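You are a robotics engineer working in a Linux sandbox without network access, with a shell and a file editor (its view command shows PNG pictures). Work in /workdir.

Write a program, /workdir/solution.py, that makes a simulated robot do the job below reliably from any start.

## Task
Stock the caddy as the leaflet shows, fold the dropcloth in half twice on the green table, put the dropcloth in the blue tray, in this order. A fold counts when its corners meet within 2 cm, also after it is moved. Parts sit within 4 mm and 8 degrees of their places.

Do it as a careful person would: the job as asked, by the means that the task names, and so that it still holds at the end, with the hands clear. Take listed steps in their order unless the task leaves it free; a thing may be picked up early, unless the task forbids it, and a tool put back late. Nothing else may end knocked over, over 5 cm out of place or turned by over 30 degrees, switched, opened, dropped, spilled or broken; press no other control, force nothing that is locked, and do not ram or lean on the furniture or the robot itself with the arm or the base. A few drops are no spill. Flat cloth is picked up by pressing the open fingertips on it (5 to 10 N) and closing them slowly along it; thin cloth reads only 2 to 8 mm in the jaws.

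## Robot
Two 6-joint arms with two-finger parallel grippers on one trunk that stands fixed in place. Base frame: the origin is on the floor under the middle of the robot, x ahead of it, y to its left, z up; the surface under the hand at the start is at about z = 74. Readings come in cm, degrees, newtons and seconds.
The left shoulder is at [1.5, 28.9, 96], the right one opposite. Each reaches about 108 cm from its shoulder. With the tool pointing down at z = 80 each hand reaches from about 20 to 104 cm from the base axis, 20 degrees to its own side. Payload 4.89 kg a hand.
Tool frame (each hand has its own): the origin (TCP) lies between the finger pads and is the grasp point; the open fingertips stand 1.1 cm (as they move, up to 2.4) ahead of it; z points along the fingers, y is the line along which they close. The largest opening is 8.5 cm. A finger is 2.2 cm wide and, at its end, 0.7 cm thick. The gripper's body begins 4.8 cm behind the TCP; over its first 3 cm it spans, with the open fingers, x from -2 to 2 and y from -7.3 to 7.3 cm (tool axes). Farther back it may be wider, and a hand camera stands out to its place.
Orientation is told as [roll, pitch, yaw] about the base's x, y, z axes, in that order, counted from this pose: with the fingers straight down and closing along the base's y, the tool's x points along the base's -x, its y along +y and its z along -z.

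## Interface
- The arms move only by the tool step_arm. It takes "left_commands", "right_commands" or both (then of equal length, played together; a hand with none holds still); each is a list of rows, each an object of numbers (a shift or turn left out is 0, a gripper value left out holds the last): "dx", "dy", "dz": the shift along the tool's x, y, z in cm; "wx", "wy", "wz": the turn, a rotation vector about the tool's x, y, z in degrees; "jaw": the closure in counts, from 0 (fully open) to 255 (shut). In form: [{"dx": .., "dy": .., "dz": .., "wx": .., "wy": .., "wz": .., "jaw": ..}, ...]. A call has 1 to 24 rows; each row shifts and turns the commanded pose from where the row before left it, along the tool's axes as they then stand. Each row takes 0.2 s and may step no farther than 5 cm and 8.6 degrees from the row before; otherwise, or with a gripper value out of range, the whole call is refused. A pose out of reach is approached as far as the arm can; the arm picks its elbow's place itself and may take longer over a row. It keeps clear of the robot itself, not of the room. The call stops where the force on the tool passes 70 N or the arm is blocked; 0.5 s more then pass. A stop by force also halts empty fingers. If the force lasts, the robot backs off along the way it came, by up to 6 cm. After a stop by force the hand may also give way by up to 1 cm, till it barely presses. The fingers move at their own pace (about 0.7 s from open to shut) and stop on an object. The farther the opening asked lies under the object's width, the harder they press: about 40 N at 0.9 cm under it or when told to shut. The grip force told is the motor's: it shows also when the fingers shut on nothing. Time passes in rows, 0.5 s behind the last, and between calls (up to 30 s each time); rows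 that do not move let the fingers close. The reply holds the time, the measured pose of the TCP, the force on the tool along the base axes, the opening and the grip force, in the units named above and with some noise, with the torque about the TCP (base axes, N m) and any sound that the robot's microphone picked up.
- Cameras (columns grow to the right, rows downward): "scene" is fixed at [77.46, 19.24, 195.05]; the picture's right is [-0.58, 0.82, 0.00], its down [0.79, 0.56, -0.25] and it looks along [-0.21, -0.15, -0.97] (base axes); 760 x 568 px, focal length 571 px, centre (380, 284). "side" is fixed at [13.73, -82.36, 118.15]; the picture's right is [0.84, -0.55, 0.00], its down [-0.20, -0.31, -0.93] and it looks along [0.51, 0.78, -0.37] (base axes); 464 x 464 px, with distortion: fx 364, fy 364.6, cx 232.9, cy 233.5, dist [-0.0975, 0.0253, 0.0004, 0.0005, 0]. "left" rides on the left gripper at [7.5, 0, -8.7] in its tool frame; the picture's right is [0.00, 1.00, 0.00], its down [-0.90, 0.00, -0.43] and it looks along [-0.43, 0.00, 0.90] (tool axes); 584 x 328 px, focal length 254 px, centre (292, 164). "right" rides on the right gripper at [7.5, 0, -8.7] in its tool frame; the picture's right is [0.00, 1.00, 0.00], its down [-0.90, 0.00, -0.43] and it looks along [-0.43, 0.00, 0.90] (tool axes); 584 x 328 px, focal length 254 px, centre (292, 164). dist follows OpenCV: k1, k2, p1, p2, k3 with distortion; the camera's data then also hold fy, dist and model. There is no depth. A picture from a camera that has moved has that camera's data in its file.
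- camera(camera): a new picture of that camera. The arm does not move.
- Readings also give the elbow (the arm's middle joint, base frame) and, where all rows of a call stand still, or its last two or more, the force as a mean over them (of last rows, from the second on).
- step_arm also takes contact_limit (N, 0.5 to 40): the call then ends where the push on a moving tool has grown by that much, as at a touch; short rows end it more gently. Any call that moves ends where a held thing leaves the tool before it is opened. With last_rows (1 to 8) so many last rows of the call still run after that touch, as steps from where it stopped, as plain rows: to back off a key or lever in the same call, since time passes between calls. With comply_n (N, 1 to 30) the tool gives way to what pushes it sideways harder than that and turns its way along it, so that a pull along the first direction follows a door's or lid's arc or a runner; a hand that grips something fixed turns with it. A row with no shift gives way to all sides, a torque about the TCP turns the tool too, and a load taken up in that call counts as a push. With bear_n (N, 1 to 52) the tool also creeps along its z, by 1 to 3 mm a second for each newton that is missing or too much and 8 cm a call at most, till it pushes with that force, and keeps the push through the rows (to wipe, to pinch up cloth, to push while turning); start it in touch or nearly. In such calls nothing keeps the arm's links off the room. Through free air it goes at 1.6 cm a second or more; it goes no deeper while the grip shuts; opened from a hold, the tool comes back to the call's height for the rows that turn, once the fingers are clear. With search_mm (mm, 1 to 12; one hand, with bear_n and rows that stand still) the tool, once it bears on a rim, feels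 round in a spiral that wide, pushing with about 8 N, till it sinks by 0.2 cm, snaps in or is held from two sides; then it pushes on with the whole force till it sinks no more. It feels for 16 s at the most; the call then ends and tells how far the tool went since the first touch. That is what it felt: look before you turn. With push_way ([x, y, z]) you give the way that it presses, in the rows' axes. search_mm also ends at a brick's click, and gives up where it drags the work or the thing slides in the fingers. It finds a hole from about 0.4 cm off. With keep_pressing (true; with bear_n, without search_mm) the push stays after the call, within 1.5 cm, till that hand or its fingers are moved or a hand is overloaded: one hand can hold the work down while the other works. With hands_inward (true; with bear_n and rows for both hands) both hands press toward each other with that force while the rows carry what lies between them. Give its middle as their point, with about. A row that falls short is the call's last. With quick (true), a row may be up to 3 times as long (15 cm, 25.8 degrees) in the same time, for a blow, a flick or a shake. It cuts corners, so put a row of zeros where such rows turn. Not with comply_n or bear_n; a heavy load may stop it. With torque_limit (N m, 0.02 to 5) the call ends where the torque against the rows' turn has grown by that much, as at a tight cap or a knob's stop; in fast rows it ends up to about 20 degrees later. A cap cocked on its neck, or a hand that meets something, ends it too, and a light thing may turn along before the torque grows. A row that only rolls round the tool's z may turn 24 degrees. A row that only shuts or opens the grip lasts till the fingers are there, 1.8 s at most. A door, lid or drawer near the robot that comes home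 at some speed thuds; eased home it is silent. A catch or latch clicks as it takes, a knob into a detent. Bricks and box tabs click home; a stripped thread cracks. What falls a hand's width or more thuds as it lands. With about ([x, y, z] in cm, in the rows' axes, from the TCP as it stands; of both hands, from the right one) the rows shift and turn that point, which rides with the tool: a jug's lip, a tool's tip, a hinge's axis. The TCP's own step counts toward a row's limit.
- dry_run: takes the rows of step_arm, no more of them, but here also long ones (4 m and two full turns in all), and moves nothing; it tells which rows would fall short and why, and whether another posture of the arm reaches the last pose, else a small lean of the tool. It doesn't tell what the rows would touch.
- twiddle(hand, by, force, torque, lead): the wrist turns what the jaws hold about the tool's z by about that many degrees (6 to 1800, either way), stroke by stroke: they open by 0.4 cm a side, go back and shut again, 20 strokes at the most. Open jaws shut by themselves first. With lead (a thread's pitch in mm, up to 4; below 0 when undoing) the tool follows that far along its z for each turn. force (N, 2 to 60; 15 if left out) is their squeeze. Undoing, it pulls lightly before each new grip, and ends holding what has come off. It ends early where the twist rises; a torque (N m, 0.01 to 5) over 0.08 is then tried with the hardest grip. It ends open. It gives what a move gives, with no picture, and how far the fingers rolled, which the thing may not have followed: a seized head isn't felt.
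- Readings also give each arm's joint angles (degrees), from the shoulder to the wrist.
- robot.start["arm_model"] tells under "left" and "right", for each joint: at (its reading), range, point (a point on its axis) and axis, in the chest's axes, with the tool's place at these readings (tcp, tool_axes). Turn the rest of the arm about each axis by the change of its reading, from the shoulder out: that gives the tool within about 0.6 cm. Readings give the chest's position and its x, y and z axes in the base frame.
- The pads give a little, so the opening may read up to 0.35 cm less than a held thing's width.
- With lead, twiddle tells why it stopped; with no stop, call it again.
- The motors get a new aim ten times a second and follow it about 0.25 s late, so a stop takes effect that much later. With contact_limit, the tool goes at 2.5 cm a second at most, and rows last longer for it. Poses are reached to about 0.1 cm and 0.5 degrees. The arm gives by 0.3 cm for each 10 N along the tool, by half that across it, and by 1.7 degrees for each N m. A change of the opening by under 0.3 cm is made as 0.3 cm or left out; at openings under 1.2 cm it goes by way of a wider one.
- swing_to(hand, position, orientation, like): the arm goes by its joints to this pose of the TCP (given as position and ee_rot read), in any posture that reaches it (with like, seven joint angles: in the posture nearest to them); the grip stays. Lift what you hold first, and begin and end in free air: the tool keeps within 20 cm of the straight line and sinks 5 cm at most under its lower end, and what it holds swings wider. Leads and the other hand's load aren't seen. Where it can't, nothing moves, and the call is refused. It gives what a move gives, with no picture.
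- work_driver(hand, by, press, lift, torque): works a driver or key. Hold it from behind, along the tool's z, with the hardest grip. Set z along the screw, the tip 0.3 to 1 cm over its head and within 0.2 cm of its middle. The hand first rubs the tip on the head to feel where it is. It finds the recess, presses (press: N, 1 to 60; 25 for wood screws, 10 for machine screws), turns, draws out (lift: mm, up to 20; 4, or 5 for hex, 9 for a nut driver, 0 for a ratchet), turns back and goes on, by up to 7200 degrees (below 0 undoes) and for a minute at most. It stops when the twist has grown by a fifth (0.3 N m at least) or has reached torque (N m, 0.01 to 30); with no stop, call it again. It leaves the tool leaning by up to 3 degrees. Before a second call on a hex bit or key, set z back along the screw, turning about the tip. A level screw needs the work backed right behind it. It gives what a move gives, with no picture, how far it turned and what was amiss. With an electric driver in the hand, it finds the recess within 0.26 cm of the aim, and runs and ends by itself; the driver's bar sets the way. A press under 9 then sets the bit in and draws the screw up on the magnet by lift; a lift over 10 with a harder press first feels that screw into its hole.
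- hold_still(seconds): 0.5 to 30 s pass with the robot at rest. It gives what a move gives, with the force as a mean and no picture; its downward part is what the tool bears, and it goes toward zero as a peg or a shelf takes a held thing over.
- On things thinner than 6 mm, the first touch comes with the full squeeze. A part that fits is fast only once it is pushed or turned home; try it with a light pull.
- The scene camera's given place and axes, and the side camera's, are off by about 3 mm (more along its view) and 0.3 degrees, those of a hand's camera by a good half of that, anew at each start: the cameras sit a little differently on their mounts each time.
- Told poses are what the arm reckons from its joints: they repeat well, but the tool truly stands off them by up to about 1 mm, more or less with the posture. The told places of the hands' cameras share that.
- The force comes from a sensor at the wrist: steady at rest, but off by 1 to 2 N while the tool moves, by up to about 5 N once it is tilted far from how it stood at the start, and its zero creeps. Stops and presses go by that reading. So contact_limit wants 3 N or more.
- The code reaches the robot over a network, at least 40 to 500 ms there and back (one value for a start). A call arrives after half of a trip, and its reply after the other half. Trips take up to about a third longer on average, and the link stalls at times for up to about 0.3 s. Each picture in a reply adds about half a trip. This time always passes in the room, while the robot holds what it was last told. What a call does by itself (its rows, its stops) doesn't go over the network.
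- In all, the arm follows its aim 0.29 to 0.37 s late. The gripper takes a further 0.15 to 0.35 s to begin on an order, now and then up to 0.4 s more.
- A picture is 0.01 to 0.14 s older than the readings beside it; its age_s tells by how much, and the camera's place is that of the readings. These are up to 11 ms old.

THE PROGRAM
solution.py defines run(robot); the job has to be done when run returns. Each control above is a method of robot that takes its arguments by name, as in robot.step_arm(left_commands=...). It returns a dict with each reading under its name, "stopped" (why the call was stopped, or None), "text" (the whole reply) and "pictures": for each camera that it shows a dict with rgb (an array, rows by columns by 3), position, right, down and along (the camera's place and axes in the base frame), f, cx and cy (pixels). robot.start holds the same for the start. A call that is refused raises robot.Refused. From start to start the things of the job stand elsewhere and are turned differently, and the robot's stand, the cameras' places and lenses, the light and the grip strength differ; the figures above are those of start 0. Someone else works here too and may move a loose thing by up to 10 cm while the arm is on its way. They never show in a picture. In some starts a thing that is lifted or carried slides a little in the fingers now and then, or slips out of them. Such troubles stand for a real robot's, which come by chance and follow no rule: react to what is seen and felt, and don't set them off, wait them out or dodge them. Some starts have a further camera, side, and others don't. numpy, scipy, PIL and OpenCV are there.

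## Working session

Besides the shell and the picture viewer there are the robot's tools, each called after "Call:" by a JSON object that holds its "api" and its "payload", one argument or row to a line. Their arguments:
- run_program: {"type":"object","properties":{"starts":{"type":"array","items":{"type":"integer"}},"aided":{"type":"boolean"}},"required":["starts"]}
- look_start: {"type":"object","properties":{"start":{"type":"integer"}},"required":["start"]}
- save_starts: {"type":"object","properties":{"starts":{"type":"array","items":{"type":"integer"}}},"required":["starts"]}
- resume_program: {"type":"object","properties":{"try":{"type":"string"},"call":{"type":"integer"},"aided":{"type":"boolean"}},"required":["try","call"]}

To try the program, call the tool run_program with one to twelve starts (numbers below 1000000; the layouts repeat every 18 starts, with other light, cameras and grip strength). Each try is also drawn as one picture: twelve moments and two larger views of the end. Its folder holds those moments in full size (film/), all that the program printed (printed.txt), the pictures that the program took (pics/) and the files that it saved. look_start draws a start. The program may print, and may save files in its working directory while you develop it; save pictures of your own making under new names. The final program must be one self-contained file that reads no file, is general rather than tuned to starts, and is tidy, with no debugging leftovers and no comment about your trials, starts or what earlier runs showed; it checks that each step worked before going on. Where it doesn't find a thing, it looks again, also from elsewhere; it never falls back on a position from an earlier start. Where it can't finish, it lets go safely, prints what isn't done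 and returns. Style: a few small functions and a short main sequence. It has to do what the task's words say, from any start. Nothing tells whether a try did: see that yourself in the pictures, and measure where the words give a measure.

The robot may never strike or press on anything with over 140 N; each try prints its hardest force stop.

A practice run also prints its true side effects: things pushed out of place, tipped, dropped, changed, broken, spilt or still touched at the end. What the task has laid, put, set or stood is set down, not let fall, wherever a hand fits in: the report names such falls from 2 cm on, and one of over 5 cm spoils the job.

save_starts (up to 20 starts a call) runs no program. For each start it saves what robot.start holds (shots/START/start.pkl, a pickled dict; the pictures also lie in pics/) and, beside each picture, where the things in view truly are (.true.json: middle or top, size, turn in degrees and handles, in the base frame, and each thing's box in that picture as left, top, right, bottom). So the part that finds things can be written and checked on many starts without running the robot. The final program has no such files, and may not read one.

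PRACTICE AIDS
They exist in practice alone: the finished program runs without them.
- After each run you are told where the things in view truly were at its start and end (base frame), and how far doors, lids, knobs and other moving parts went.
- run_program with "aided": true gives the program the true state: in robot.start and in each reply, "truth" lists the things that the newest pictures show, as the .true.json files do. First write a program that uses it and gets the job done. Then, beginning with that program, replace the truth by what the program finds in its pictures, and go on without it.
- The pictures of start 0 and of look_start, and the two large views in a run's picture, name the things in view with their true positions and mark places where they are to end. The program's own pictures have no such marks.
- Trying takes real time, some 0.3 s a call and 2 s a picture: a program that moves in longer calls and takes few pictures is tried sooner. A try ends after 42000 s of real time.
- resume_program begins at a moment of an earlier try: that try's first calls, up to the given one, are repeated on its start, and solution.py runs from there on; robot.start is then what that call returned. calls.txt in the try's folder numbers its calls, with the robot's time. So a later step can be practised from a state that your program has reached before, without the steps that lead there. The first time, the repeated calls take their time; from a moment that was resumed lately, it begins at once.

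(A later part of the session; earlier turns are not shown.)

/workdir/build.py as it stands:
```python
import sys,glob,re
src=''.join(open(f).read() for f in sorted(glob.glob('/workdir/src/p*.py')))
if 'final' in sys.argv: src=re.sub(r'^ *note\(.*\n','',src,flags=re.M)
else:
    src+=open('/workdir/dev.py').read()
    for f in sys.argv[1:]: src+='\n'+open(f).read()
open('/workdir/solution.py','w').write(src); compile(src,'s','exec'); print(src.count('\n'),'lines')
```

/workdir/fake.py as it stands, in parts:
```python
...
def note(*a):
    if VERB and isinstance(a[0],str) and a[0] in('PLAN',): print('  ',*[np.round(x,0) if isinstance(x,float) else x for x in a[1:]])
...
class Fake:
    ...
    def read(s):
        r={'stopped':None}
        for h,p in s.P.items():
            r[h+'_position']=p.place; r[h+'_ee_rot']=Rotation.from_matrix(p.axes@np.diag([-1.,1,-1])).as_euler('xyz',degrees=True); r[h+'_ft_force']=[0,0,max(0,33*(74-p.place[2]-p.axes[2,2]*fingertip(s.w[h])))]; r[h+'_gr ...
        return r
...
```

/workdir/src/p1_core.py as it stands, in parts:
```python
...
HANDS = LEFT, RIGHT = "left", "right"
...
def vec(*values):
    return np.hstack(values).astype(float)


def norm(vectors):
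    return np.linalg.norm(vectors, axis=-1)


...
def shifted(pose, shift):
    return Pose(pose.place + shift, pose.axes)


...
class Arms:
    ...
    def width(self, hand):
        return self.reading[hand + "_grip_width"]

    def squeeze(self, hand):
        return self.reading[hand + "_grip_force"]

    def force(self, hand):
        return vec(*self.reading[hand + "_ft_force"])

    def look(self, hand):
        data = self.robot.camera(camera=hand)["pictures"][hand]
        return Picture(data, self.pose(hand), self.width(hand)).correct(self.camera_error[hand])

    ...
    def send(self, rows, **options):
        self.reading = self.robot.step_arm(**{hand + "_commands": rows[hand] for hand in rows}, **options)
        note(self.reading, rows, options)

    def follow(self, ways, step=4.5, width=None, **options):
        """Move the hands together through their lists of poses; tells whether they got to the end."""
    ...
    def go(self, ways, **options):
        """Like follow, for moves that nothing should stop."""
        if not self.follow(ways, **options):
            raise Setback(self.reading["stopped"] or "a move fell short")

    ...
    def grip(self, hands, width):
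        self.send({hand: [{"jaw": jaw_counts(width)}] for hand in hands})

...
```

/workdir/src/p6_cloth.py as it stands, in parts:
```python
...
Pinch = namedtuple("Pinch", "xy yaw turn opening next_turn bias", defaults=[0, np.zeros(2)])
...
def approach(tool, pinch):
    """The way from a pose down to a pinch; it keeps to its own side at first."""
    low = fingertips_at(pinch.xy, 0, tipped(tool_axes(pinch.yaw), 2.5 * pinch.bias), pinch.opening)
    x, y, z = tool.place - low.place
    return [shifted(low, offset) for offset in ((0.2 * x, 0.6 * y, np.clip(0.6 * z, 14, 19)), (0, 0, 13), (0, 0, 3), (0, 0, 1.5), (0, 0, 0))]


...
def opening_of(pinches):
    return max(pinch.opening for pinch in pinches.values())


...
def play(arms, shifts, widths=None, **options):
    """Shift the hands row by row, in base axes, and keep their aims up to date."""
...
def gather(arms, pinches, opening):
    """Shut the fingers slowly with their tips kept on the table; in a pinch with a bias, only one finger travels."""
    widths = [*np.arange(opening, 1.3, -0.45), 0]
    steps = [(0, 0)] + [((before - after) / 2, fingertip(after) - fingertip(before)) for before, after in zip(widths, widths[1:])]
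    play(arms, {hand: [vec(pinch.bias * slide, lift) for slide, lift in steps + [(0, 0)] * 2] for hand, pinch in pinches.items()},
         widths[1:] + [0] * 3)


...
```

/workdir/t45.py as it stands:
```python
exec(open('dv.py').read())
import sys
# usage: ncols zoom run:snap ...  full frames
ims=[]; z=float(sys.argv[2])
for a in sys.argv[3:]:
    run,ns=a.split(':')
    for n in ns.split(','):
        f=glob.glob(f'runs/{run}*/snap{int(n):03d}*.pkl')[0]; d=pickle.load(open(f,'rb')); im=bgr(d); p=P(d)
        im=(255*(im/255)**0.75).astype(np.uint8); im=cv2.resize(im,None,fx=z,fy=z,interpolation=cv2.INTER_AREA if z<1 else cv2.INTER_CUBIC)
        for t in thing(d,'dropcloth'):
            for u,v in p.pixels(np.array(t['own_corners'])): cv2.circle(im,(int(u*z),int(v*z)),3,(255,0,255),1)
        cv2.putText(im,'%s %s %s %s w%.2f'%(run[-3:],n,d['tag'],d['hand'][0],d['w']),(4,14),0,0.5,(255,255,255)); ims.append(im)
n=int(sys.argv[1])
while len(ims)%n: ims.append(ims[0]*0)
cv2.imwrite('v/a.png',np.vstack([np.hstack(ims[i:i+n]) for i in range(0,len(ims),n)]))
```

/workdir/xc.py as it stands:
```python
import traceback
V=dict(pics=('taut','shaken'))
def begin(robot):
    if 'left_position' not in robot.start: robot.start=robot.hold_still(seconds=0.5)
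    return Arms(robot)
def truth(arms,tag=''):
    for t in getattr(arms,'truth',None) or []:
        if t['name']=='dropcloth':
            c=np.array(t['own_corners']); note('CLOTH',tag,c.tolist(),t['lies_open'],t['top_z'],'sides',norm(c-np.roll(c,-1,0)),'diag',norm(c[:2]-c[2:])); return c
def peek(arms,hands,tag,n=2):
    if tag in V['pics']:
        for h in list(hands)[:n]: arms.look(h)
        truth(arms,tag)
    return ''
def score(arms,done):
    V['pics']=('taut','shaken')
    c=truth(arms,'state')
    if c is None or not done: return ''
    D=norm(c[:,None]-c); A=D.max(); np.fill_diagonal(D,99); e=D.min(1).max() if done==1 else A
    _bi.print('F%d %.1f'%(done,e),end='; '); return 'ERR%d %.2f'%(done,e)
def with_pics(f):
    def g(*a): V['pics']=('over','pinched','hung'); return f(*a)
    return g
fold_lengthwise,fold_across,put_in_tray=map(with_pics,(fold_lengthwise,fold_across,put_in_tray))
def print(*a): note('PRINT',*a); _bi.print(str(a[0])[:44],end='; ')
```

```bash
cd /workdir; cat > t62.py <<'E'
import re,sys,glob,numpy as np
np.set_printoptions(precision=1,suppress=True,linewidth=200,floatmode='fixed',sign=' ')
def cl(l): return np.array([list(map(float,m.split())) for m in re.findall(r'\(([-\d. ]+)\)',l)[:4]])
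for f in sorted(sum([glob.glob(f'runs/{r}_start*/log.txt') for r in sys.argv[1:]],[])):
    L=open(f).read().split('\n'); st=None; C={}; sn=0; S={}; P=[]
    for i,l in enumerate(L):
        if l.startswith('  snap'): sn=l.split()[1]
        if l.startswith('CLOTH '): C[l.split()[1]]=cl(l); S[l.split()[1]]=sn
        if l.startswith('PINCH') and st: 
            P.append((re.findall(r'\((\w) \[([^\]]*)\] (\S+) (\S+) ([\d.]+)\)',l),[re.search(r'F (\[.*?\]) w (\S+ \S+)',x).groups() for x in L[i-8:i] if re.match(r'  > play \w 1\d',x)]))
        if l.startswith('STATE'):
            if st and P and 'pinched' in C:
                o=np.argsort(-c0[:,1]); a,b=o[:2],o[2:]; a=a[np.argsort(-c0[a,2])]; b=b[np.argsort(-c0[b,2])]
                p=C['pinched']-c0
                print(f[5:17],l[-5:],'snap',S['pinched'],'dy Ltop,Llow,Rtop,Rlow',p[[*a,*b],1],'top-low L',c0[a[0]]-c0[a[1]],'R',c0[b[0]]-c0[b[1]],[(m[0],m[3]) for m in P[-1][0]],[g[1] for g in P[-1][1]],[g[0].split()[-1] for g in P[-1][1]])
            st=l.startswith('STATE 1 True'); c0=C.get('state'); P=[]
E
python3 t62.py 026 027
```

```text
026_start109  0.99 snap 72 dy Ltop,Llow,Rtop,Rlow [-1.9 -1.9  2.3  2.1] top-low L [-0.1  0.1  0.2] R [-0.1 -0.7  0.1] [('l', '0.56'), ('r', '0.59')] ['0.56 4.8', '0.59 5.8'] ['6.5]', '8.2]']
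026_start117  1.42 snap 73 dy Ltop,Llow,Rtop,Rlow [-2.1 -2.1  2.2  2.1] top-low L [ 0.2 -0.1  0.9] R [ 0.0 -0.3  0.1] [('l', '0.51'), ('r', '0.62')] ['0.51 6.8', '0.62 14.5'] ['5.4]', '6.8]']
027_start126  1.42 snap 90 dy Ltop,Llow,Rtop,Rlow [-1.8 -1.8  2.4  1.9] top-low L [ 0.2 -0.6  0.7] R [ 0.1 -0.7  0.2] [('l', '0.59'), ('r', '0.73')] ['0.59 7.9', '0.73 12.1'] ['7.4]', '5.9]']
027_start132 26.93 snap 74 dy Ltop,Llow,Rtop,Rlow [-2.2 -1.0  2.0  1.1] top-low L [ 0.1  0.0  0.7] R [ 0.1  0.2  0.2] [('l', '0.56'), ('r', '0.24')] ['0.6 3.5', '0.24 28.5'] ['6.3]', '6.5]']
027_start132 28.94 snap 100 dy Ltop,Llow,Rtop,Rlow [-2.6 -0.7  2.1  1.2] top-low L [ 0.1  0.4  0.1] R [-0.4  0.2  0.1] [('l', '0.52'), ('r', '0.24')] ['0.56 3.5', '0.36 28.7'] ['6.5]', '6.4]']
027_start133  1.14 snap 99 dy Ltop,Llow,Rtop,Rlow [-2.6 -2.6  2.1  1.9] top-low L [-0.4  0.0  0.2] R [ 0.2 -0.2  1.7] [('l', '0.36'), ('r', '0.23')] ['0.36 41.9', '0.36 4.9'] ['6.3]', '8.2]']
027_start133 23.23 snap 141 dy Ltop,Llow,Rtop,Rlow [-1.9 -1.9  2.1  1.8] top-low L [ 0.0 -0.4  0.3] R [ 0.4 -1.0  1.0] [('l', '0.56'), ('r', '0.23')] ['0.56 7.0', '0.23 41.7'] ['6.4]', '6.5]']
027_start134 24.76 snap 108 dy Ltop,Llow,Rtop,Rlow [-2.2 -0.8  1.8  1.1] top-low L [ 0.0  0.8  0.1] R [ 0.3  1.0  0.2] [('l', '0.56'), ('r', '0.24')] ['0.56 6.9', '0.24 40.4'] ['7.0]', '4.9]']
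027_start137 28.08 snap 88 dy Ltop,Llow,Rtop,Rlow [-2.3 -1.0  1.9  1.1] top-low L [ 0.1  0.5  0.5] R [ 0.1  0.7  0.2] [('l', '0.36'), ('r', '0.24')] ['0.36 39.6', '0.24 40.3'] ['7.1]', '6.9]']
027_start138 24.33 snap 75 dy Ltop,Llow,Rtop,Rlow [-2.1 -0.9  2.0  1.1] top-low L [ 0.5  0.7  0.0] R [ 0.1  0.8  0.2] [('l', '0.56'), ('r', '0.25')] ['0.56 5.2', '0.45 3.2'] ['6.9]', '6.7]']
027_start142 26.21 snap 106 dy Ltop,Llow,Rtop,Rlow [-2.0 -1.0  2.0  1.0] top-low L [-0.2 -0.3  0.8] R [ 0.3  0.0  0.2] [('l', '0.24'), ('r', '0.24')] ['0.24 43.9', '0.24 43.5'] ['6.1]', '9.4]']
027_start143 24.78 snap 74 dy Ltop,Llow,Rtop,Rlow [-2.3 -0.8  1.6  1.3] top-low L [-0.2  0.6  0.2] R [-0.5  0.6  0.3] [('l', '0.56'), ('r', '0.24')] ['0.56 4.1', '0.48 2.3'] ['6.7]', '7.2]']
```

```bash
cd /workdir; cat > t63.py <<'E'
import re,sys,glob,numpy as np
np.set_printoptions(precision=2,suppress=True,linewidth=200,floatmode='fixed',sign=' ')
def cl(l): return np.array([list(map(float,m.split())) for m in re.findall(r'\(([-\d. ]+)\)',l)[:4]])
for f in sorted(sum([glob.glob(f'runs/{r}_start*/log.txt') for r in sys.argv[1:]],[])):
    L=open(f).read().split('\n'); st=None; C={}; sn=0; S={}; P=[]
    for i,l in enumerate(L):
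        if l.startswith('  snap'): sn=l.split()[1]
        if l.startswith('CLOTH '): C[l.split()[1]]=cl(l); S[l.split()[1]]=sn
        if l.startswith('PINCH') and st: 
            P.append(([re.search(r'r \d+ \[(.*?)\] \[(.*?)\]',x).groups() for x in L[i-14:i] if re.match(r'  > (play|press_on) r \d',x)],re.findall(r'\((\w) \[([^\]]*)\] (\S+) (\S+) ([\d.]+)\)',l)))
        if l.startswith('STATE'):
            if st and P and 'pinched' in C:
                o=np.argsort(-c0[:,1]); a,b=o[:2],o[2:]; a=a[np.argsort(-c0[a,2])]; b=b[np.argsort(-c0[b,2])]
                p=C['pinched']-c0; xy=np.array(eval(P[-1][0][-2][0]))[:2]; out=[]
                for k in (0,1):
                    m=(c0[a[k]]+c0[b[k]])[:2]/2; u=(c0[a[k]]-c0[b[k]])[:2]; W=np.linalg.norm(u); u/=W; out+=[(xy-m)@u,(xy-m)@(u[1],-u[0])]
                print(f[5:17],l[-5:],'idx',*a,*b,'low moved %.1f'%p[b[1],1],'top y,in low y,in',np.array(out),P[-1][0][-2],P[-1][1][-1][3], c0[[*a,*b],2])
            st=l.startswith('STATE 1 True'); c0=C.get('state'); P=[]
E
python3 t63.py 026 027; grep -h "PINCH\|CLOTH" runs/019*/log.txt | cut -c1-200
```

```text
026_start109  0.99 idx 3 2 0 1 low moved 2.1 top y,in low y,in [ 0.32  2.06  0.02  1.96] ('47.81, 18.31, 76.31', '0.0, 0.1, -0.5') 0.59 [ 74.30  74.10  74.20  74.10]
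026_start117  1.42 idx 3 2 0 1 low moved 2.1 top y,in low y,in [ 0.06  1.69 -0.15  1.79] ('42.44, 1.16, 76.34', '0.0, 0.0, 0.4') 0.62 [ 75.00  74.10  74.20  74.10]
027_start126  1.42 idx 1 0 2 3 low moved 1.9 top y,in low y,in [ 0.37  1.67 -0.29  1.82] ('40.07, 10.24, 76.34', '0.1, 0.0, -0.5') 0.73 [ 74.80  74.10  75.80  75.60]
027_start132 26.93 idx 1 0 2 3 low moved 1.1 top y,in low y,in [ 0.10  2.01  0.20  2.11] ('47.71, 7.01, 76.31', '0.0, -0.1, 0.2') 0.24 [ 74.80  74.10  74.30  74.10]
027_start132 28.94 idx 0 1 3 2 low moved 1.2 top y,in low y,in [ 0.04  2.02  0.31  1.87] ('47.57, 7.68, 76.31', '0.1, 0.1, -0.2') 0.24 [ 74.20  74.10  74.20  74.10]
027_start133  1.14 idx 1 0 2 3 low moved 1.9 top y,in low y,in [-0.21  1.49 -0.28  1.39] ('39.39, 6.9, 76.32', '-0.2, -0.1, -1.7') 0.23 [ 74.30  74.10  75.80  74.10]
027_start133 23.23 idx 1 0 2 3 low moved 1.8 top y,in low y,in [ 0.05  1.53 -0.63  1.73] ('39.23, 7.06, 76.32', '0.0, -0.1, -0.6') 0.23 [ 74.40  74.10  75.10  74.10]
027_start134 24.76 idx 3 2 0 1 low moved 1.1 top y,in low y,in [-0.32  1.52  0.60  1.67] ('42.42, 6.8, 76.25', '0.0, 0.3, -0.2') 0.24 [ 74.20  74.10  74.30  74.10]
027_start137 28.08 idx 2 3 1 0 low moved 1.1 top y,in low y,in [-0.31  1.85  0.29  1.95] ('40.1, 7.73, 76.36', '-0.2, 0.0, -0.3') 0.24 [ 74.70  74.20  74.30  74.10]
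027_start138 24.33 idx 1 0 2 3 low moved 1.1 top y,in low y,in [-0.03  1.59  0.70  1.89] ('47.69, -6.79, 76.29', '-0.1, 0.1, 0.3') 0.25 [ 74.10  74.10  74.30  74.10]
027_start142 26.21 idx 3 2 0 1 low moved 1.0 top y,in low y,in [ 0.07  1.69 -0.06  1.74] ('40.04, 2.72, 76.36', '0.1, -0.1, 0.7') 0.24 [ 74.90  74.10  74.30  74.10]
027_start143 24.78 idx 1 0 2 3 low moved 1.3 top y,in low y,in [-0.10  2.07  0.48  1.72] ('40.22, 7.79, 76.35', '0.1, -0.1, 0.1') 0.24 [ 74.30  74.10  74.40  74.10]
PINCH ((l [62.56 25.62] [1.   0.04] 0.23 44.10) (r [63.8  -4.89] [1.   0.04] 0.23 43.50))
CLOTH pinched ((40.70 -8.80 74.10) (73.70 -6.10 74.30) (75.00 28.60 74.30) (39.00 26.80 74.10)) 0.79 78.10 sides [33.11 34.72 36.05 35.64] diag [50.75 47.82]
CLOTH hung ((18.50 -14.40 77.80) (19.30 -14.10 78.30) (19.60 20.60 78.40) (17.70 20.70 78.10)) 0.08 103.80 sides [ 0.99 34.7   1.93 35.11] diag [35.02 34.84]
CLOTH stage ((19.30 -14.50 63.80) (20.30 -14.10 64.40) (20.70 20.60 64.40) (18.80 20.70 64.00)) 0.07 89.80 sides [ 1.23 34.7   1.94 35.2 ] diag [35.13 34.83]
CLOTH stage ((34.10 -14.90 74.20) (34.50 -14.80 74.10) (34.30 20.40 74.10) (34.10 20.60 74.30)) 0.49 78.40 sides [ 0.42 35.2   0.35 35.5 ] diag [35.3 35.4]
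CLOTH stage ((37.70 -14.90 74.20) (38.10 -14.80 74.10) (37.90 20.40 74.10) (37.70 20.60 74.30)) 0.49 76.90 sides [ 0.42 35.2   0.35 35.5 ] diag [35.3 35.4]
CLOTH seen ((37.70 -14.90 74.20) (38.10 -14.80 74.10) (37.90 20.40 74.10) (37.70 20.60 74.30)) 0.51 74.70 sides [ 0.42 35.2   0.35 35.5 ] diag [35.3 35.4]
CLOTH F1 ((37.70 -14.90 74.20) (38.10 -14.80 74.10) (37.90 20.40 74.10) (37.70 20.60 74.30)) 0.51 74.70 sides [ 0.42 35.2   0.35 35.5 ] diag [35.3 35.4]
PINCH ((l [61.13  3.05] [ 0.01 -1.  ] 0.23 44.20) (r [39.55  2.85] [ 0.01 -1.  ] 0.61 5.80))
CLOTH pinched ((38.10 -12.80 74.20) (38.40 -12.80 74.10) (37.90 18.40 74.10) (37.70 18.60 74.30)) 0.45 78.20 sides [ 0.32 31.2   0.35 31.4 ] diag [31.2  31.41]
CLOTH hung ((20.10 -18.90 78.50) (20.10 -18.70 78.20) (20.00 -19.50 78.10) (19.20 -19.40 78.30)) 0.07 96.00 sides [0.36 0.81 0.83 1.05] diag [0.73 1.14]
CLOTH stage ((19.60 -18.90 64.50) (19.60 -18.60 64.10) (19.50 -19.50 64.00) (18.70 -19.40 64.30)) 0.07 82.00 sides [0.5  0.91 0.86 1.05] diag [0.79 1.22]
CLOTH stage ((30.50 -19.90 74.10) (29.60 -19.10 74.10) (29.50 -19.80 74.20) (29.40 -19.90 74.50)) 0.24 78.40 sides [1.2  0.71 0.33 1.17] diag [1.01 0.92]
CLOTH stage ((33.80 -19.90 74.10) (32.90 -19.00 74.10) (32.80 -19.70 74.20) (32.80 -19.80 74.50)) 0.25 76.90 sides [1.27 0.71 0.32 1.08] diag [1.02 0.9 ]
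CLOTH seen ((33.80 -19.90 74.10) (32.90 -19.10 74.10) (32.80 -19.70 74.20) (32.80 -19.80 74.50)) 0.26 76.40 sides [1.2  0.62 0.32 1.08] diag [1.02 0.81]
CLOTH F2 ((33.80 -19.90 74.10) (32.90 -19.10 74.10) (32.80 -19.70 74.20) (32.80 -19.80 74.50)) 0.26 76.40 sides [1.2  0.62 0.32 1.08] diag [1.02 0.81]
PINCH ((l [41.18  2.1 ] [ 0.01 -1.  ] 0.36 43.90))
CLOTH pinched ((34.10 -19.20 74.20) (33.20 -18.40 74.20) (32.70 -17.80 74.50) (32.90 -17.40 74.80)) 0.25 78.30 sides [1.2  0.84 0.54 2.24] diag [2.  1.2]
CLOTH hung ((34.80 -17.60 74.20) (33.80 -16.90 74.60) (32.40 -14.50 74.30) (32.50 -14.00 74.60)) 0.26 79.10 sides [1.28 2.79 0.59 4.29] diag [3.92 3.18]
CLOTH stage ((41.00 7.80 74.20) (39.90 8.30 74.60) (36.20 16.00 74.40) (36.40 16.40 74.60)) 0.26 82.20 sides [1.27 8.55 0.49 9.76] diag [9.5  8.82]
CLOTH stage ((43.90 12.80 74.20) (43.00 13.30 74.50) (37.30 23.80 74.40) (37.40 24.20 74.70)) 0.26 82.40 sides [ 1.07 11.95  0.51 13.13] diag [12.83 12.26]
CLOTH stage ((48.70 22.00 74.20) (48.20 23.20 74.80) (39.10 34.70 76.60) (39.00 34.70 77.80)) 0.27 80.30 sides [ 1.43 14.77  1.2  16.38] diag [16.1  15.03]
CLOTH stage ((50.40 27.30 74.20) (49.70 28.60 74.30) (40.70 39.10 77.90) (40.60 39.50 77.60)) 0.27 79.40 sides [ 1.48 14.29  0.51 16.01] diag [15.72 14.58]
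CLOTH C ((50.40 27.30 74.20) (49.70 28.60 74.30) (40.70 39.10 77.90) (40.60 39.50 77.60)) 0.27 78.90 sides [ 1.48 14.29  0.51 16.01] diag [15.72 14.58]
```

```bash
cd /workdir
for s in 132 137 138 143 134 142; do echo == $s; grep -A4 -m1 "STATE 1 True" runs/027_start$s/log.txt | cut -c1-200; done; head -3 runs/027_start143/calls.txt; wc -l runs/027_start143/calls.txt; cat x5.py | head -40
```

```text
== 132
STATE 1 True ERR1 0.71
PLAN folding_plans ([69.05  7.12] [47.61  7.  ]) 0 21.84 ([32.47  8.92 96.47] [ 32.47 -12.92  96.47]) ([72.5   8.92 77.44] [ 72.5  -12.92  77.44]) (90.00 90.00)
  > press_on l 13 [69.05, 7.09, 77.62] [0.1, 0.2, 0.2] F [-0.2, -0.3, 0.3] w 5.04 0.0 t 523.2 3449 
  > press_on r 13 [47.68, 6.98, 77.69] [0.0, 0.0, 0.2] F [0.3, -0.2, 1.1] w 5.04 0.1 t 523.2 3449 
  snap 71 peek l
== 137
STATE 1 True ERR1 0.73
PLAN folding_plans ([61.4   7.65] [40.   7.7]) 0 21.80 ([22.7   8.9  96.47] [ 22.7  -12.9   96.47]) ([59.94  8.9  77.44] [ 59.94 -12.9   77.44]) (90.00 90.00)
  > press_on l 13 [61.34, 7.66, 77.74] [0.2, -0.2, -0.2] F [0.2, 0.1, 0.2] w 5.04 0.2 t 798.5 6677 
  > press_on r 13 [40.09, 7.71, 77.73] [-0.4, 0.0, -0.4] F [0.0, -0.4, -0.1] w 5.04 0.0 t 798.5 6677 
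  snap 85 peek l
== 138
STATE 1 True ERR1 0.86
PLAN folding_plans ([69.26 -6.63] [47.65 -6.77]) 0 22.02 ([32.62 -5.88 96.47] [ 32.62 -27.9   96.47]) ([63.66 -5.88 77.44] [ 63.66 -27.9   77.44]) (90.00 90.00)
  > press_on l 13 [69.28, -6.76, 77.77] [-0.3, 0.2, 0.3] F [-0.5, -0.3, 0.5] w 5.04 0.1 t 570.1 3891 
  > press_on r 13 [47.66, -6.8, 77.64] [-0.1, 0.1, 0.3] F [0.2, -0.7, 0.0] w 5.04 0.1 t 570.1 3891 
  snap 72 peek l
== 143
STATE 1 True ERR1 0.84
PLAN folding_plans ([61.58  7.81] [40.2   7.79]) 0 21.78 ([22.7   8.92 96.47] [ 22.7  -12.86  96.47]) ([62.51  8.92 77.44] [ 62.51 -12.86  77.44]) (90.00 90.00)
  > press_on l 13 [61.66, 7.89, 77.59] [0.3, 0.1, 0.4] F [-0.6, 0.8, 0.5] w 5.04 0.0 t 611.4 4014 
  > press_on r 13 [40.22, 7.76, 77.71] [0.1, 0.0, 0.1] F [-0.8, -0.2, 0.0] w 5.04 0.0 t 611.4 4014 
  snap 71 peek l
== 134
STATE 1 True ERR1 1.06
PLAN folding_plans ([64.13  6.7 ] [42.39  6.82]) 0 22.13 ([27.54  9.13 96.47] [ 27.54 -13.    96.47]) ([58.58  9.13 77.44] [ 58.58 -13.    77.44]) (90.00 90.00)
  > press_on l 13 [64.09, 6.76, 77.59] [0.1, 0.2, -0.1] F [0.4, -0.3, 0.2] w 5.04 0.1 t 797.5 6240 
  > press_on r 13 [42.44, 6.76, 77.62] [0.0, 0.3, -0.2] F [0.2, 0.1, 0.1] w 4.99 0.1 t 797.5 6240 
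  snap 105 peek l
== 142
STATE 1 True ERR1 0.88
PLAN folding_plans ([61.4   2.98] [39.97  2.77]) 0 21.83 ([22.62  3.93 96.47] [ 22.67 -17.84  96.5 ]) ([62.23  3.93 77.44] [ 62.23 -17.9   77.44]) (90.00 90.00)
  > press_on l 13 [61.4, 3.03, 77.78] [0.0, 0.1, 0.5] F [0.1, -0.6, -0.1] w 5.04 0.0 t 879.1 6959 
  > press_on r 13 [40.04, 2.72, 77.65] [0.0, -0.1, 0.7] F [0.5, 0.8, 0.0] w 5.04 0.2 t 879.1 6959 
  snap 103 peek l
1 0.2 s dry_run
2 2.4 s step_arm
3 2.7 s dry_run
705 runs/027_start143/calls.txt
def take_hold2(arms,pinch,force,drift=0,hand=LEFT):
    way=approach(arms.aim[hand],pinch); opening=pinch.opening
    arms.go({hand:way[:-1]},step=(4.8,4.8,3.5,1.6),width=opening); idle=arms.force(hand)[2]
    arms.follow({hand:way[-1:]},step=0.35,contact_limit=force+4)
    for _ in range(6):
        lack=force+idle-arms.force(hand)[2]
        if abs(lack)<2.5: break
        nudge(arms,{hand:[{"dz":0.03*lack},{},{}]})
    arms.look(hand); _bi.print('pressed z %.2f F %.1f'%(arms.pose(hand).place[2]+0,arms.force(hand)[2]))
    rows=closing_rows(opening); n=len(rows)-2; slide=pinch.axes.T@vec(pinch.inward*drift*(opening-0.5)/2,0)
    for r in rows[1:n+1]: r['dy']=slide[1]/n; r['dz']=r.get('dz',0)+slide[2]/n
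    arms.send({hand:rows}); arms.aim[hand]=arms.pose(hand); arms.look(hand)
    _bi.print('closed w %.2f g %.0f F %.1f'%(arms.width(hand),arms.squeeze(hand),arms.force(hand)[2]),(arms.reading['stopped'] or '')[:50])
    arms.follow({hand:[shifted(arms.aim[hand],(0,0,2.5))]},step=1); arms.look(hand); show(arms,'lifted w %.2f'%arms.width(hand))
def carry_test(arms,bench,depth,opening,force,drift,tilt):
    left,inward,way=vec(41.2,5.5),vec(0,-1),toward(bench.tray.yaw+90)
    pinch=pinch_at(left+inward*depth,inward,0,opening); pinch=pinch._replace(axes=tipped(pinch.axes,inward*tilt))
    take_hold2(arms,pinch,force,drift)
    hold=Hold({LEFT:kept(arms,LEFT,0)},wrap(heading(way)-90))
    lead(arms,[hold.at(hold.middle-8*inward,3.5,0.3)],2.5); arms.look(LEFT); show(arms,'drawn')
    c=truth(arms)
    if norm(c[:,None]-c).max()>3.5: return
    for ahead,height in ((-16,6.5),(-8,6.5),(3,2.5),(7.5,1)):
        lead(arms,[hold.at(bench.tray.xy+way*ahead,height)],2.5); arms.look(LEFT); show(arms,'at %d'%ahead)
    arms.grip([LEFT],3.2); arms.move(LEFT,shifted(arms.aim[LEFT],(0,0,12)),step=2)
    look_down(arms,{LEFT:bench.tray.xy},32); show(arms,'C')
```

```bash
cd /workdir; grep -n " 52[0-9]\.[0-9] s" runs/027_start132/calls.txt; grep -m1 "^tray" runs/027_start132/log.txt; grep -i -m3 "caddy\|bench" runs/027_start132/log.txt | cut -c1-200; sed -n 1,75p src/p4_stock.py; cat x4.py | head -30
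```

```text
466:466 523.2 s step_arm
467:467 523.3 s camera
468:468 523.4 s camera
469:469 523.5 s dry_run
470:470 525.3 s step_arm
471:471 526.6 s step_arm
tray ([72.92 48.24] 5.80 [14.88 10.96] 2 74.00 78.00 0)
  > study_bench r 3 [46.93, -34.99, 111.59] [0.1, 14.9, 0.2] F [-0.6, 0.0, -0.5] w 1.44 0.2 t 4.5 11 
  snap 1 study_bench r
caddy found 0.68 [ 53.97 -32.98   0.24] 0.85

# ---------------------------------------------------------------- stocking the caddy

CARRY = TABLE + 14
Grasp = namedtuple("Grasp", "tool hover over exit")


class Part:
    """A part, its seat in the caddy's frame, and the height at which it meets that seat."""

    def __init__(self, name, shape, colour, seat, rim, rivals=()):
        self.name, self.shape, self.tint, self.rivals = name, shape, colour, rivals
        self.seat, self.rim = vec(*seat), rim
        self.pose, self.held, self.seated = None, None, False


def leaflet_parts(patches):
    """The parts in the leaflet's order; each pot belongs in the well behind the patch of its colour."""
    white = patches[(patches[:, 2] - norm(patches[:, :2])).argmax()]
    return [Part("sanding block", BLOCK, white + (0.03, -0.02, -1.1), SLOT, CADDY_TOP),
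            Part("tape roll", TAPE, white + (-0.49, 0.49, -0.4), HUB, TABLE + 2.4),
            Part("filler bottle", BOTTLE, white + (0.62, -0.85, -0.7), HUB, TABLE + 2.4),
            *(Part("roller sleeve", SLEEVE, white + (0.03, -0.58, -0.4), peg, TABLE + 6) for peg in PEGS),
            *(Part("sample pot", POT, patch, (WELL_X, y), CADDY_TOP, patches) for patch, y in zip(patches, WELLS_Y))]


def solid_of(shape, pose):
    radius = shape.radius + 0.07 * (shape is POT)
    return Solid(pose.place[:2], heading(pose.axes[:, 0]), vec(*shape.half), radius,
                 pose.place[2], pose.place[2] + shape.height)


class Bench:
    """Where the caddy, the parts and the furniture were last seen."""

    def __init__(self, caddy, corner, shelf, parts):
        self.caddy, self.corner, self.shelf, self.parts, self.tray = caddy, corner, shelf, parts, None

    def in_caddy(self, xy, z):
        return Pose(placed(vec(*xy, z), self.caddy[:2], self.caddy[2]), spin(self.caddy[2]))

    def caddy_solids(self):
        blocks = [((0, 0), (9.2, 13), 0, CADDY_FLOOR), ((-5.4, 0), (3.8, 13), 0, CADDY_TOP),
                  (SLOT, (5.2, 1.9), 0, CADDY_TOP), *((peg, (0, 0), 0.35, TABLE + 6) for peg in PEGS)]
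        return [Solid(self.in_caddy(xy, 0).place[:2], self.caddy[2], vec(*half), radius, TABLE, top)
                for xy, half, radius, top in blocks]

    def stocked_caddy(self):
        return Solid(self.caddy[:2], self.caddy[2], vec(9.2, 13), 0, TABLE, CADDY_FLOOR + 10)

    def part_solids(self, without=None):
        poses = [(part, self.in_caddy(part.seat, CADDY_FLOOR) if part.seated else part.pose) for part in self.parts]
        return [solid_of(part.shape, pose) for part, pose in poses if pose and part is not without]

    def furniture(self):
        """The table, and the leaflet's stand with its shelf, legs and sloping board."""
        return [Solid(self.corner + (35, 63), 0, vec(35, 63), 0, 0, TABLE),
                Solid(self.shelf + (10, 0), 0, vec(10, 22.4), 0, SHELF_TOP - 1.8, SHELF_TOP),
                Solid(self.shelf + (12.5, 0), 0, vec(10, 20), 0, TABLE, SHELF_TOP),
                Solid(self.shelf + (11, 0), 0, vec(10, 21.5), 0, SHELF_TOP, SHELF_TOP + 27, 0.72)]

    def solids(self, without=None):
        return self.furniture() + self.caddy_solids() + self.part_solids(without)


def survey_views(arms, caddy):
    """Pictures that together cover the table around the caddy."""
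    rise(arms, RIGHT)
    eyes = ((2, 4, 38, 18), (4, 25, 40, 15), (18, 22, 40, 10), (18, 4, 40, 10), (22, -9, 35, 12))
    return [arms.view(RIGHT, vec(caddy[:2] + (x, y), TABLE + z), 0, pitch, 1.5) for x, y, z, pitch in eyes]


def rise(arms, hand, height=CARRY + 4.5):
    """Lift a hand over the things on the table; near an end of its reach it is drawn toward the middle."""
    if arms.aim[hand].place[2] < height - 0.5:
def experiment(arms,bench):
    corners=np.array([[[32.3,5.5],[32.3,-20.2]],[[50.1,5.5],[50.1,-20.2]]])
    V['pics']=('over','pinched','hung')
    plan=next(p for p in carrying_plans(bench,corners) if possible(arms,bench,p.hold.ways(arms,p.lifting+p.laying)))
    _bi.print('facing',plan.hold.facing)
    take_hold(arms,plan.hold.pinches,10); show(arms,'pinched %.2f'%arms.width(LEFT))
    for stages,step in ((plan.lifting[:1],2.5),(plan.lifting[1:],2.5),(plan.laying[:2],2.5),(plan.laying[2:],2.5)):
        lead(arms,stages,step); arms.look(LEFT); show(arms,'stage')
    let_go_of_cloth(arms,[LEFT])
    sheet=see_cloth(look_down(arms,{LEFT:bench.tray.xy},45),bench); show(arms,'C')
    _bi.print(sheet.area,gap(sheet.outline@np.eye(2,3)+(0,0,TABLE+2),[bench.tray]).max(),fit_rectangle(sheet.outline))
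```

```bash
cd /workdir; cat > x6.py <<'E'
np.set_printoptions(precision=1,suppress=True,linewidth=200,floatmode='fixed',sign=' ')
def show(arms,tag,hand=RIGHT):
    arms.look(hand); c=truth(arms,tag)
    if c is None: return
    if 'c0' not in V:
        V['c0']=c; o=np.argsort(-c[:,1]); a,b=o[:2],o[2:]; V['o']=[*a[np.argsort(-c[a,2])],*b[np.argsort(-c[b,2])]]; return
    d=(c-V['c0'])[V['o']]
    _bi.print(tag,'w %.2f/%.0f %.2f/%.0f'%(arms.width(LEFT),arms.squeeze(LEFT),arms.width(RIGHT),arms.squeeze(RIGHT)),'dy',d[:,1],'dx',d[:,0],'t',arms.reading['time_s'])
def press(arms,pinches,force,height=1.5):
    ways={hand:approach(arms.aim[hand],pinch)[-1] for hand,pinch in pinches.items()}
    arms.go({hand:[shifted(p,(0,0,height))] for hand,p in ways.items()},step=1.6,width=opening_of(pinches))
    idle={hand:arms.force(hand)[2] for hand in pinches}
    arms.follow({hand:[p] for hand,p in ways.items()},step=0.35,contact_limit=force+4)
    for _ in range(6):
        lack={hand:force+idle[hand]-arms.force(hand)[2] for hand in pinches}
        if max(map(abs,lack.values()))<2.5: break
        play(arms,{hand:np.outer((1,0,0),(0,0,-0.03*lack[hand])) for hand in pinches})
def lift(arms,hands,by,step=1): arms.follow({hand:[shifted(arms.aim[hand],(0,0,by))] for hand in hands},step=step)
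def shut(arms,pinches):
    gather(arms,pinches,opening_of(pinches))
    for _ in range(2):
        if arms.reading['stopped']: gather(arms,pinches,min(map(arms.width,pinches)))
    _bi.print('shut',[(h[0],arms.width(h),arms.squeeze(h),arms.force(h)[2]) for h in pinches])
def both(opening,dx=0,dy=0,l=(69.05,7.12),r=(47.61,7.0)):
    return {LEFT:Pinch(vec(*l)+(0,dy),0.2,90,opening),RIGHT:Pinch(vec(*r)+(dx,dy),0.2,90,opening)}
def only(p,hand): return {hand:p[hand]}
def run(robot):
    arms=begin(robot)
    try: arms.send({LEFT:[{}]}); show(arms,'start'); experiment(arms)
    except Exception as e: note('EXC',traceback.format_exc()); _bi.print('EXC',repr(e)[:200])
E
cat > x7.py <<'E'
def experiment(arms):
    p=both(5); press(arms,p,8); shut(arms,p); show(arms,'shut'); lift(arms,HANDS,2.5); show(arms,'lifted')
    if arms.width(RIGHT)<0.33:
        r=only(both(6),RIGHT); arms.grip([RIGHT],6); show(arms,'opened'); press(arms,r,8); show(arms,'pressed'); shut(arms,r); lift(arms,[RIGHT],2.5); show(arms,'regathered')
    lift(arms,HANDS,8,2.5); show(arms,'high')
E
python3 build.py xc.py x6.py x7.py
```

```text
1745 lines
```

Call:
{"api": "resume_program", "payload": {
  "try": "027_start132",
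  "call": 466,
  "aided": true
}}

```text
start 132: the program ran to its end; ended at 560 s after 27 calls; force stops 0; side effects: tk cloth is still touched; picture: runs/028_start132/film.png
truly, at the start (base frame, cm): sage sample pot middle [79.0, -34.2, 76.9], turned -96.0 degrees; brick sample pot middle [78.4, -3.1, 76.9], turned -39.0 degrees; slate sample pot middle [68.2, -28.5, 76.9], turned 62.0 degrees; trim sample pot middle [81.2, -13.3, 76.9], turned 123.0 degrees; mini roller sleeve middle [69.1, -48.4, 79.0], turned -9.0 degrees; mini roller sleeve middle [67.7, -38.9, 79.0], turned 109.0 degrees; painter tape roll middle [80.8, -24.0, 75.8], turned 99.0 degrees; wall filler bottle middle [86.0, -41.2, 79.0], turned -22.0 degrees; sanding block middle [77.9, -47.1, 77.3], turned -83.0 degrees; dropcloth middle [64.2, 5.4, 76.4], its own corners [[59.7, 8.9, 74.1], [66.9, -7.5, 76.5], [63.9, 8.5, 82.3], [66.5, 20.8, 74.1]], 17% lying open; green table top [75.5, 10.0, 74.0], turned -90.0 degrees; blue tray top [72.7, 48.2, 74.4], turned -84.0 degrees; paint caddy middle [54.0, -33.0, 77.0], turned -90.0 degrees
truly, at the end (base frame, cm): sage sample pot middle [49.5, -23.4, 77.8], turned -99.0 degrees; brick sample pot middle [49.4, -29.8, 77.8], turned -2.0 degrees; slate sample pot middle [49.4, -36.3, 77.8], turned 101.0 degrees; trim sample pot middle [49.4, -42.6, 77.8], turned 162.0 degrees; mini roller sleeve middle [55.0, -23.2, 79.9], turned -10.0 degrees; mini roller sleeve middle [60.8, -23.3, 79.9], turned 107.0 degrees; painter tape roll middle [58.1, -33.0, 76.7], turned 34.0 degrees; wall filler bottle middle [58.0, -33.1, 79.9], turned -22.0 degrees; sanding block middle [57.8, -43.0, 78.2], turned -90.0 degrees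; dropcloth middle [57.1, 7.1, 79.0], its own corners [[44.2, 14.1, 74.1], [43.7, 12.2, 74.6], [43.4, 2.0, 74.2], [44.0, 0.3, 74.1]], 25% lying open; green table top [75.5, 10.0, 74.0], turned -90.0 degrees; blue tray top [72.7, 48.3, 74.4], turned -85.0 degrees; paint caddy middle [54.1, -33.0, 77.0], turned -90.0 degrees; blue tray middle [72.7, 48.3, 76.0], turned -85.0 degrees
shut [('l', 0.56, 3.9, np.float64(6.2)), ('r', 0.24, 28.5, np.float64(6.7))]
shut w 0.56/4 0.24/28 dy [-2.0 -0.9  2.1  1.2] dx [ 0.2  0.5 -0.2  0.4] t 537.9
lifted w 0.56/4 0.24/29 dy [-2.2 -1.0  2.1  1.1] dx [ 0.1  0.6 -0.1  0.5] t 539.4
opened w 0.56/4 6.04/0 dy [-2.2 -1.0  2.1  1.1] dx [ 0.2  0.6 -0.1  0.6] t 541.2
pressed w 0.56/4 6.08/1 dy [-2.2 -1.0  2.1  1.1] dx [ 0.2  0.6 -0.1  0.6] t 545.4
shut [('r', 0.64, 2.6, np.float64(6.7))]
regathered w 0.56/4 0.40/29 dy [-6.2 -4.2  6.0  4.5] dx [-1.6 -1.0 -2.0 -1.3] t 557.9
high w 0.56/5 0.40/29 dy [-12.3 -10.4  12.7  11.2] dx [-1.9 -1.3 -2.4 -1.7] t 559.6
```

```bash
cd /workdir; cat > x7.py <<'E'
def experiment(arms):
    p=both(5); l,r=only(p,LEFT),only(p,RIGHT)
    press(arms,l,8); shut(arms,l); show(arms,'L shut'); lift(arms,[LEFT],4); show(arms,'L lifted')
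    press(arms,r,8); show(arms,'R pressed'); shut(arms,r); show(arms,'R shut'); lift(arms,[RIGHT],4); show(arms,'lifted')
    lift(arms,HANDS,6,2.5); show(arms,'high')
E
python3 build.py xc.py x6.py x7.py; python3 t45.py 4 0.8 028_start132:1,2,3,4,5,6,7
```

```text
1745 lines
```

View /workdir/v/a.png

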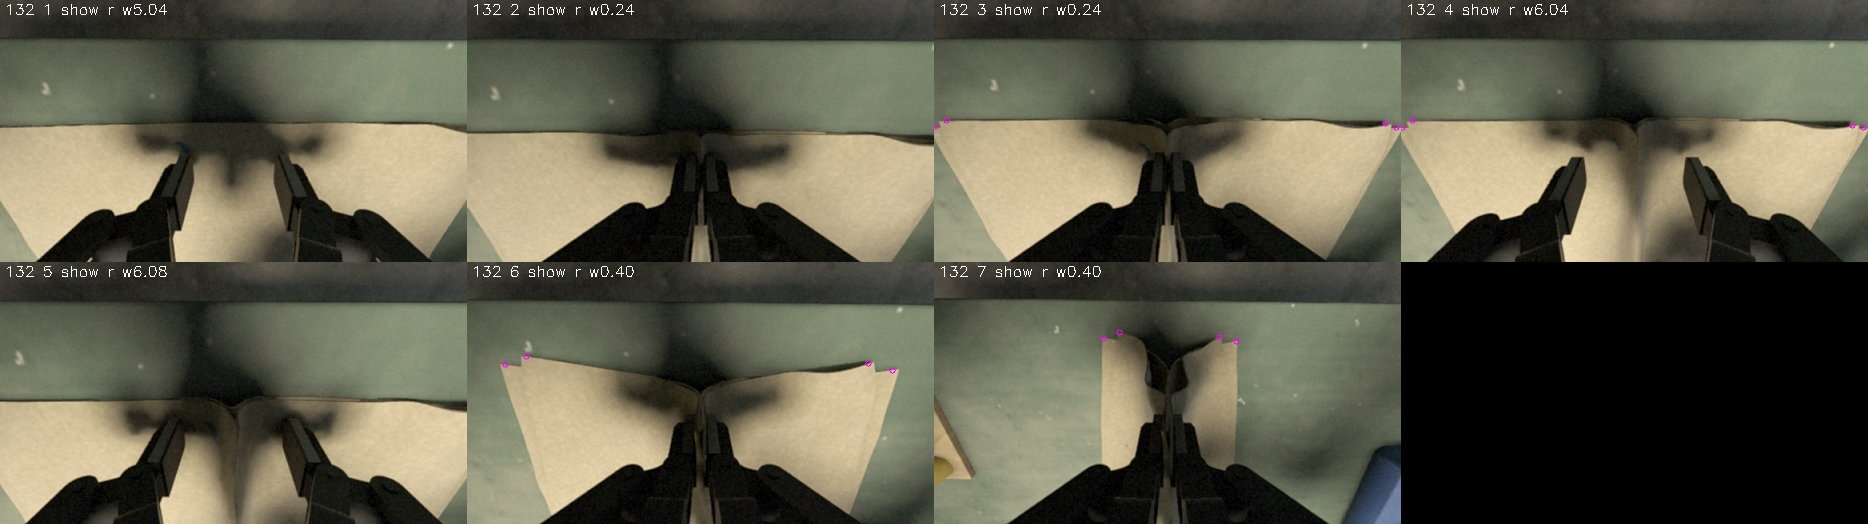

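Call:
{"api": "resume_program", "payload": {
  "try": "027_start132",
  "call": 466,
  "aided": true
}}

```text
start 132: the program ran to its end; ended at 556 s after 26 calls; force stops 0; side effects: tk cloth is still touched; picture: runs/029_start132/film.png
truly, at the start (base frame, cm): sage sample pot middle [79.0, -34.2, 76.9], turned -96.0 degrees; brick sample pot middle [78.4, -3.1, 76.9], turned -39.0 degrees; slate sample pot middle [68.2, -28.5, 76.9], turned 62.0 degrees; trim sample pot middle [81.2, -13.3, 76.9], turned 123.0 degrees; mini roller sleeve middle [69.1, -48.4, 79.0], turned -9.0 degrees; mini roller sleeve middle [67.7, -38.9, 79.0], turned 109.0 degrees; painter tape roll middle [80.8, -24.0, 75.8], turned 99.0 degrees; wall filler bottle middle [86.0, -41.2, 79.0], turned -22.0 degrees; sanding block middle [77.9, -47.1, 77.3], turned -83.0 degrees; dropcloth middle [64.2, 5.4, 76.4], its own corners [[59.7, 8.9, 74.1], [66.9, -7.5, 76.5], [63.9, 8.5, 82.3], [66.5, 20.8, 74.1]], 17% lying open; green table top [75.5, 10.0, 74.0], turned -90.0 degrees; blue tray top [72.7, 48.2, 74.4], turned -84.0 degrees; paint caddy middle [54.0, -33.0, 77.0], turned -90.0 degrees
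truly, at the end (base frame, cm): sage sample pot middle [49.5, -23.4, 77.8], turned -99.0 degrees; brick sample pot middle [49.4, -29.8, 77.8], turned -2.0 degrees; slate sample pot middle [49.4, -36.3, 77.8], turned 101.0 degrees; trim sample pot middle [49.4, -42.6, 77.8], turned 162.0 degrees; mini roller sleeve middle [55.0, -23.2, 79.9], turned -10.0 degrees; mini roller sleeve middle [60.8, -23.3, 79.9], turned 107.0 degrees; painter tape roll middle [58.1, -33.0, 76.7], turned 34.0 degrees; wall filler bottle middle [58.0, -33.1, 79.9], turned -22.0 degrees; sanding block middle [57.8, -43.0, 78.2], turned -90.0 degrees; dropcloth middle [57.8, 7.0, 77.8], its own corners [[45.5, 17.1, 74.1], [45.6, 17.1, 74.3], [45.4, -3.2, 74.2], [45.5, -3.4, 74.1]], 31% lying open; green table top [75.5, 10.0, 74.0], turned -90.0 degrees; blue tray top [72.7, 48.3, 74.4], turned -85.0 degrees; paint caddy middle [54.1, -33.0, 77.0], turned -90.0 degrees; blue tray middle [72.7, 48.3, 76.0], turned -85.0 degrees
shut [('l', 0.64, 2.9, np.float64(6.3))]
L shut w 0.64/3 5.04/0 dy [ 0.0  0.0  0.0  0.1] dx [ 1.2  1.2  1.2  1.2] t 538.0
L lifted w 0.40/29 5.04/0 dy [-0.3 -0.3  0.3  0.4] dx [ 1.9  1.9  1.7  1.8] t 540.0
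R pressed w 0.40/29 5.08/1 dy [-0.3 -0.3  0.3  0.4] dx [ 1.9  1.9  1.7  1.8] t 544.2
shut [('r', 0.68, 5.9, np.float64(6.4))]
R shut w 0.40/28 0.68/6 dy [-1.7 -1.6  2.0  2.0] dx [ 1.3  1.4  0.8  0.9] t 552.6
lifted w 0.40/29 0.68/5 dy [-2.5 -2.4  2.5  2.5] dx [ 0.7  0.8  0.3  0.5] t 554.5
high w 0.40/29 0.68/5 dy [-7.4 -7.4  7.5  7.5] dx [ 0.0  0.0 -0.4 -0.2] t 556.0
```

```bash
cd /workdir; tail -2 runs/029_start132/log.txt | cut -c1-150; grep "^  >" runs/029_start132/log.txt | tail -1
cat > x7.py <<'E'
def experiment(arms):
    p=both(5,0.5,0.6); l,r=only(p,LEFT),only(p,RIGHT)
    press(arms,l,8); shut(arms,l); lift(arms,[LEFT],4); show(arms,'L lifted')
    press(arms,r,8); shut(arms,r); show(arms,'R shut'); lift(arms,[RIGHT],4)
    lift(arms,HANDS,6,2.5); show(arms,'high')
E
python3 build.py xc.py x6.py x7.py; python3 t45.py 4 0.8 029_start132:1,2,3,4,5,6,7
```

```text
  snap 7 show r
CLOTH high ((45.50 17.10 74.10) (45.60 17.10 74.30) (45.40 -3.20 74.20) (45.50 -3.40 74.10)) 0.31 85.70 sides [  0.2  20.3   0.2  20.5] diag [ 20.3  2
  > lift r 3 [47.58, 6.93, 86.37] [-0.2, 0.0, 0.2] F [0.1, 0.0, -1.2] w 0.68 5.2 t 556.0 482 
1745 lines
```

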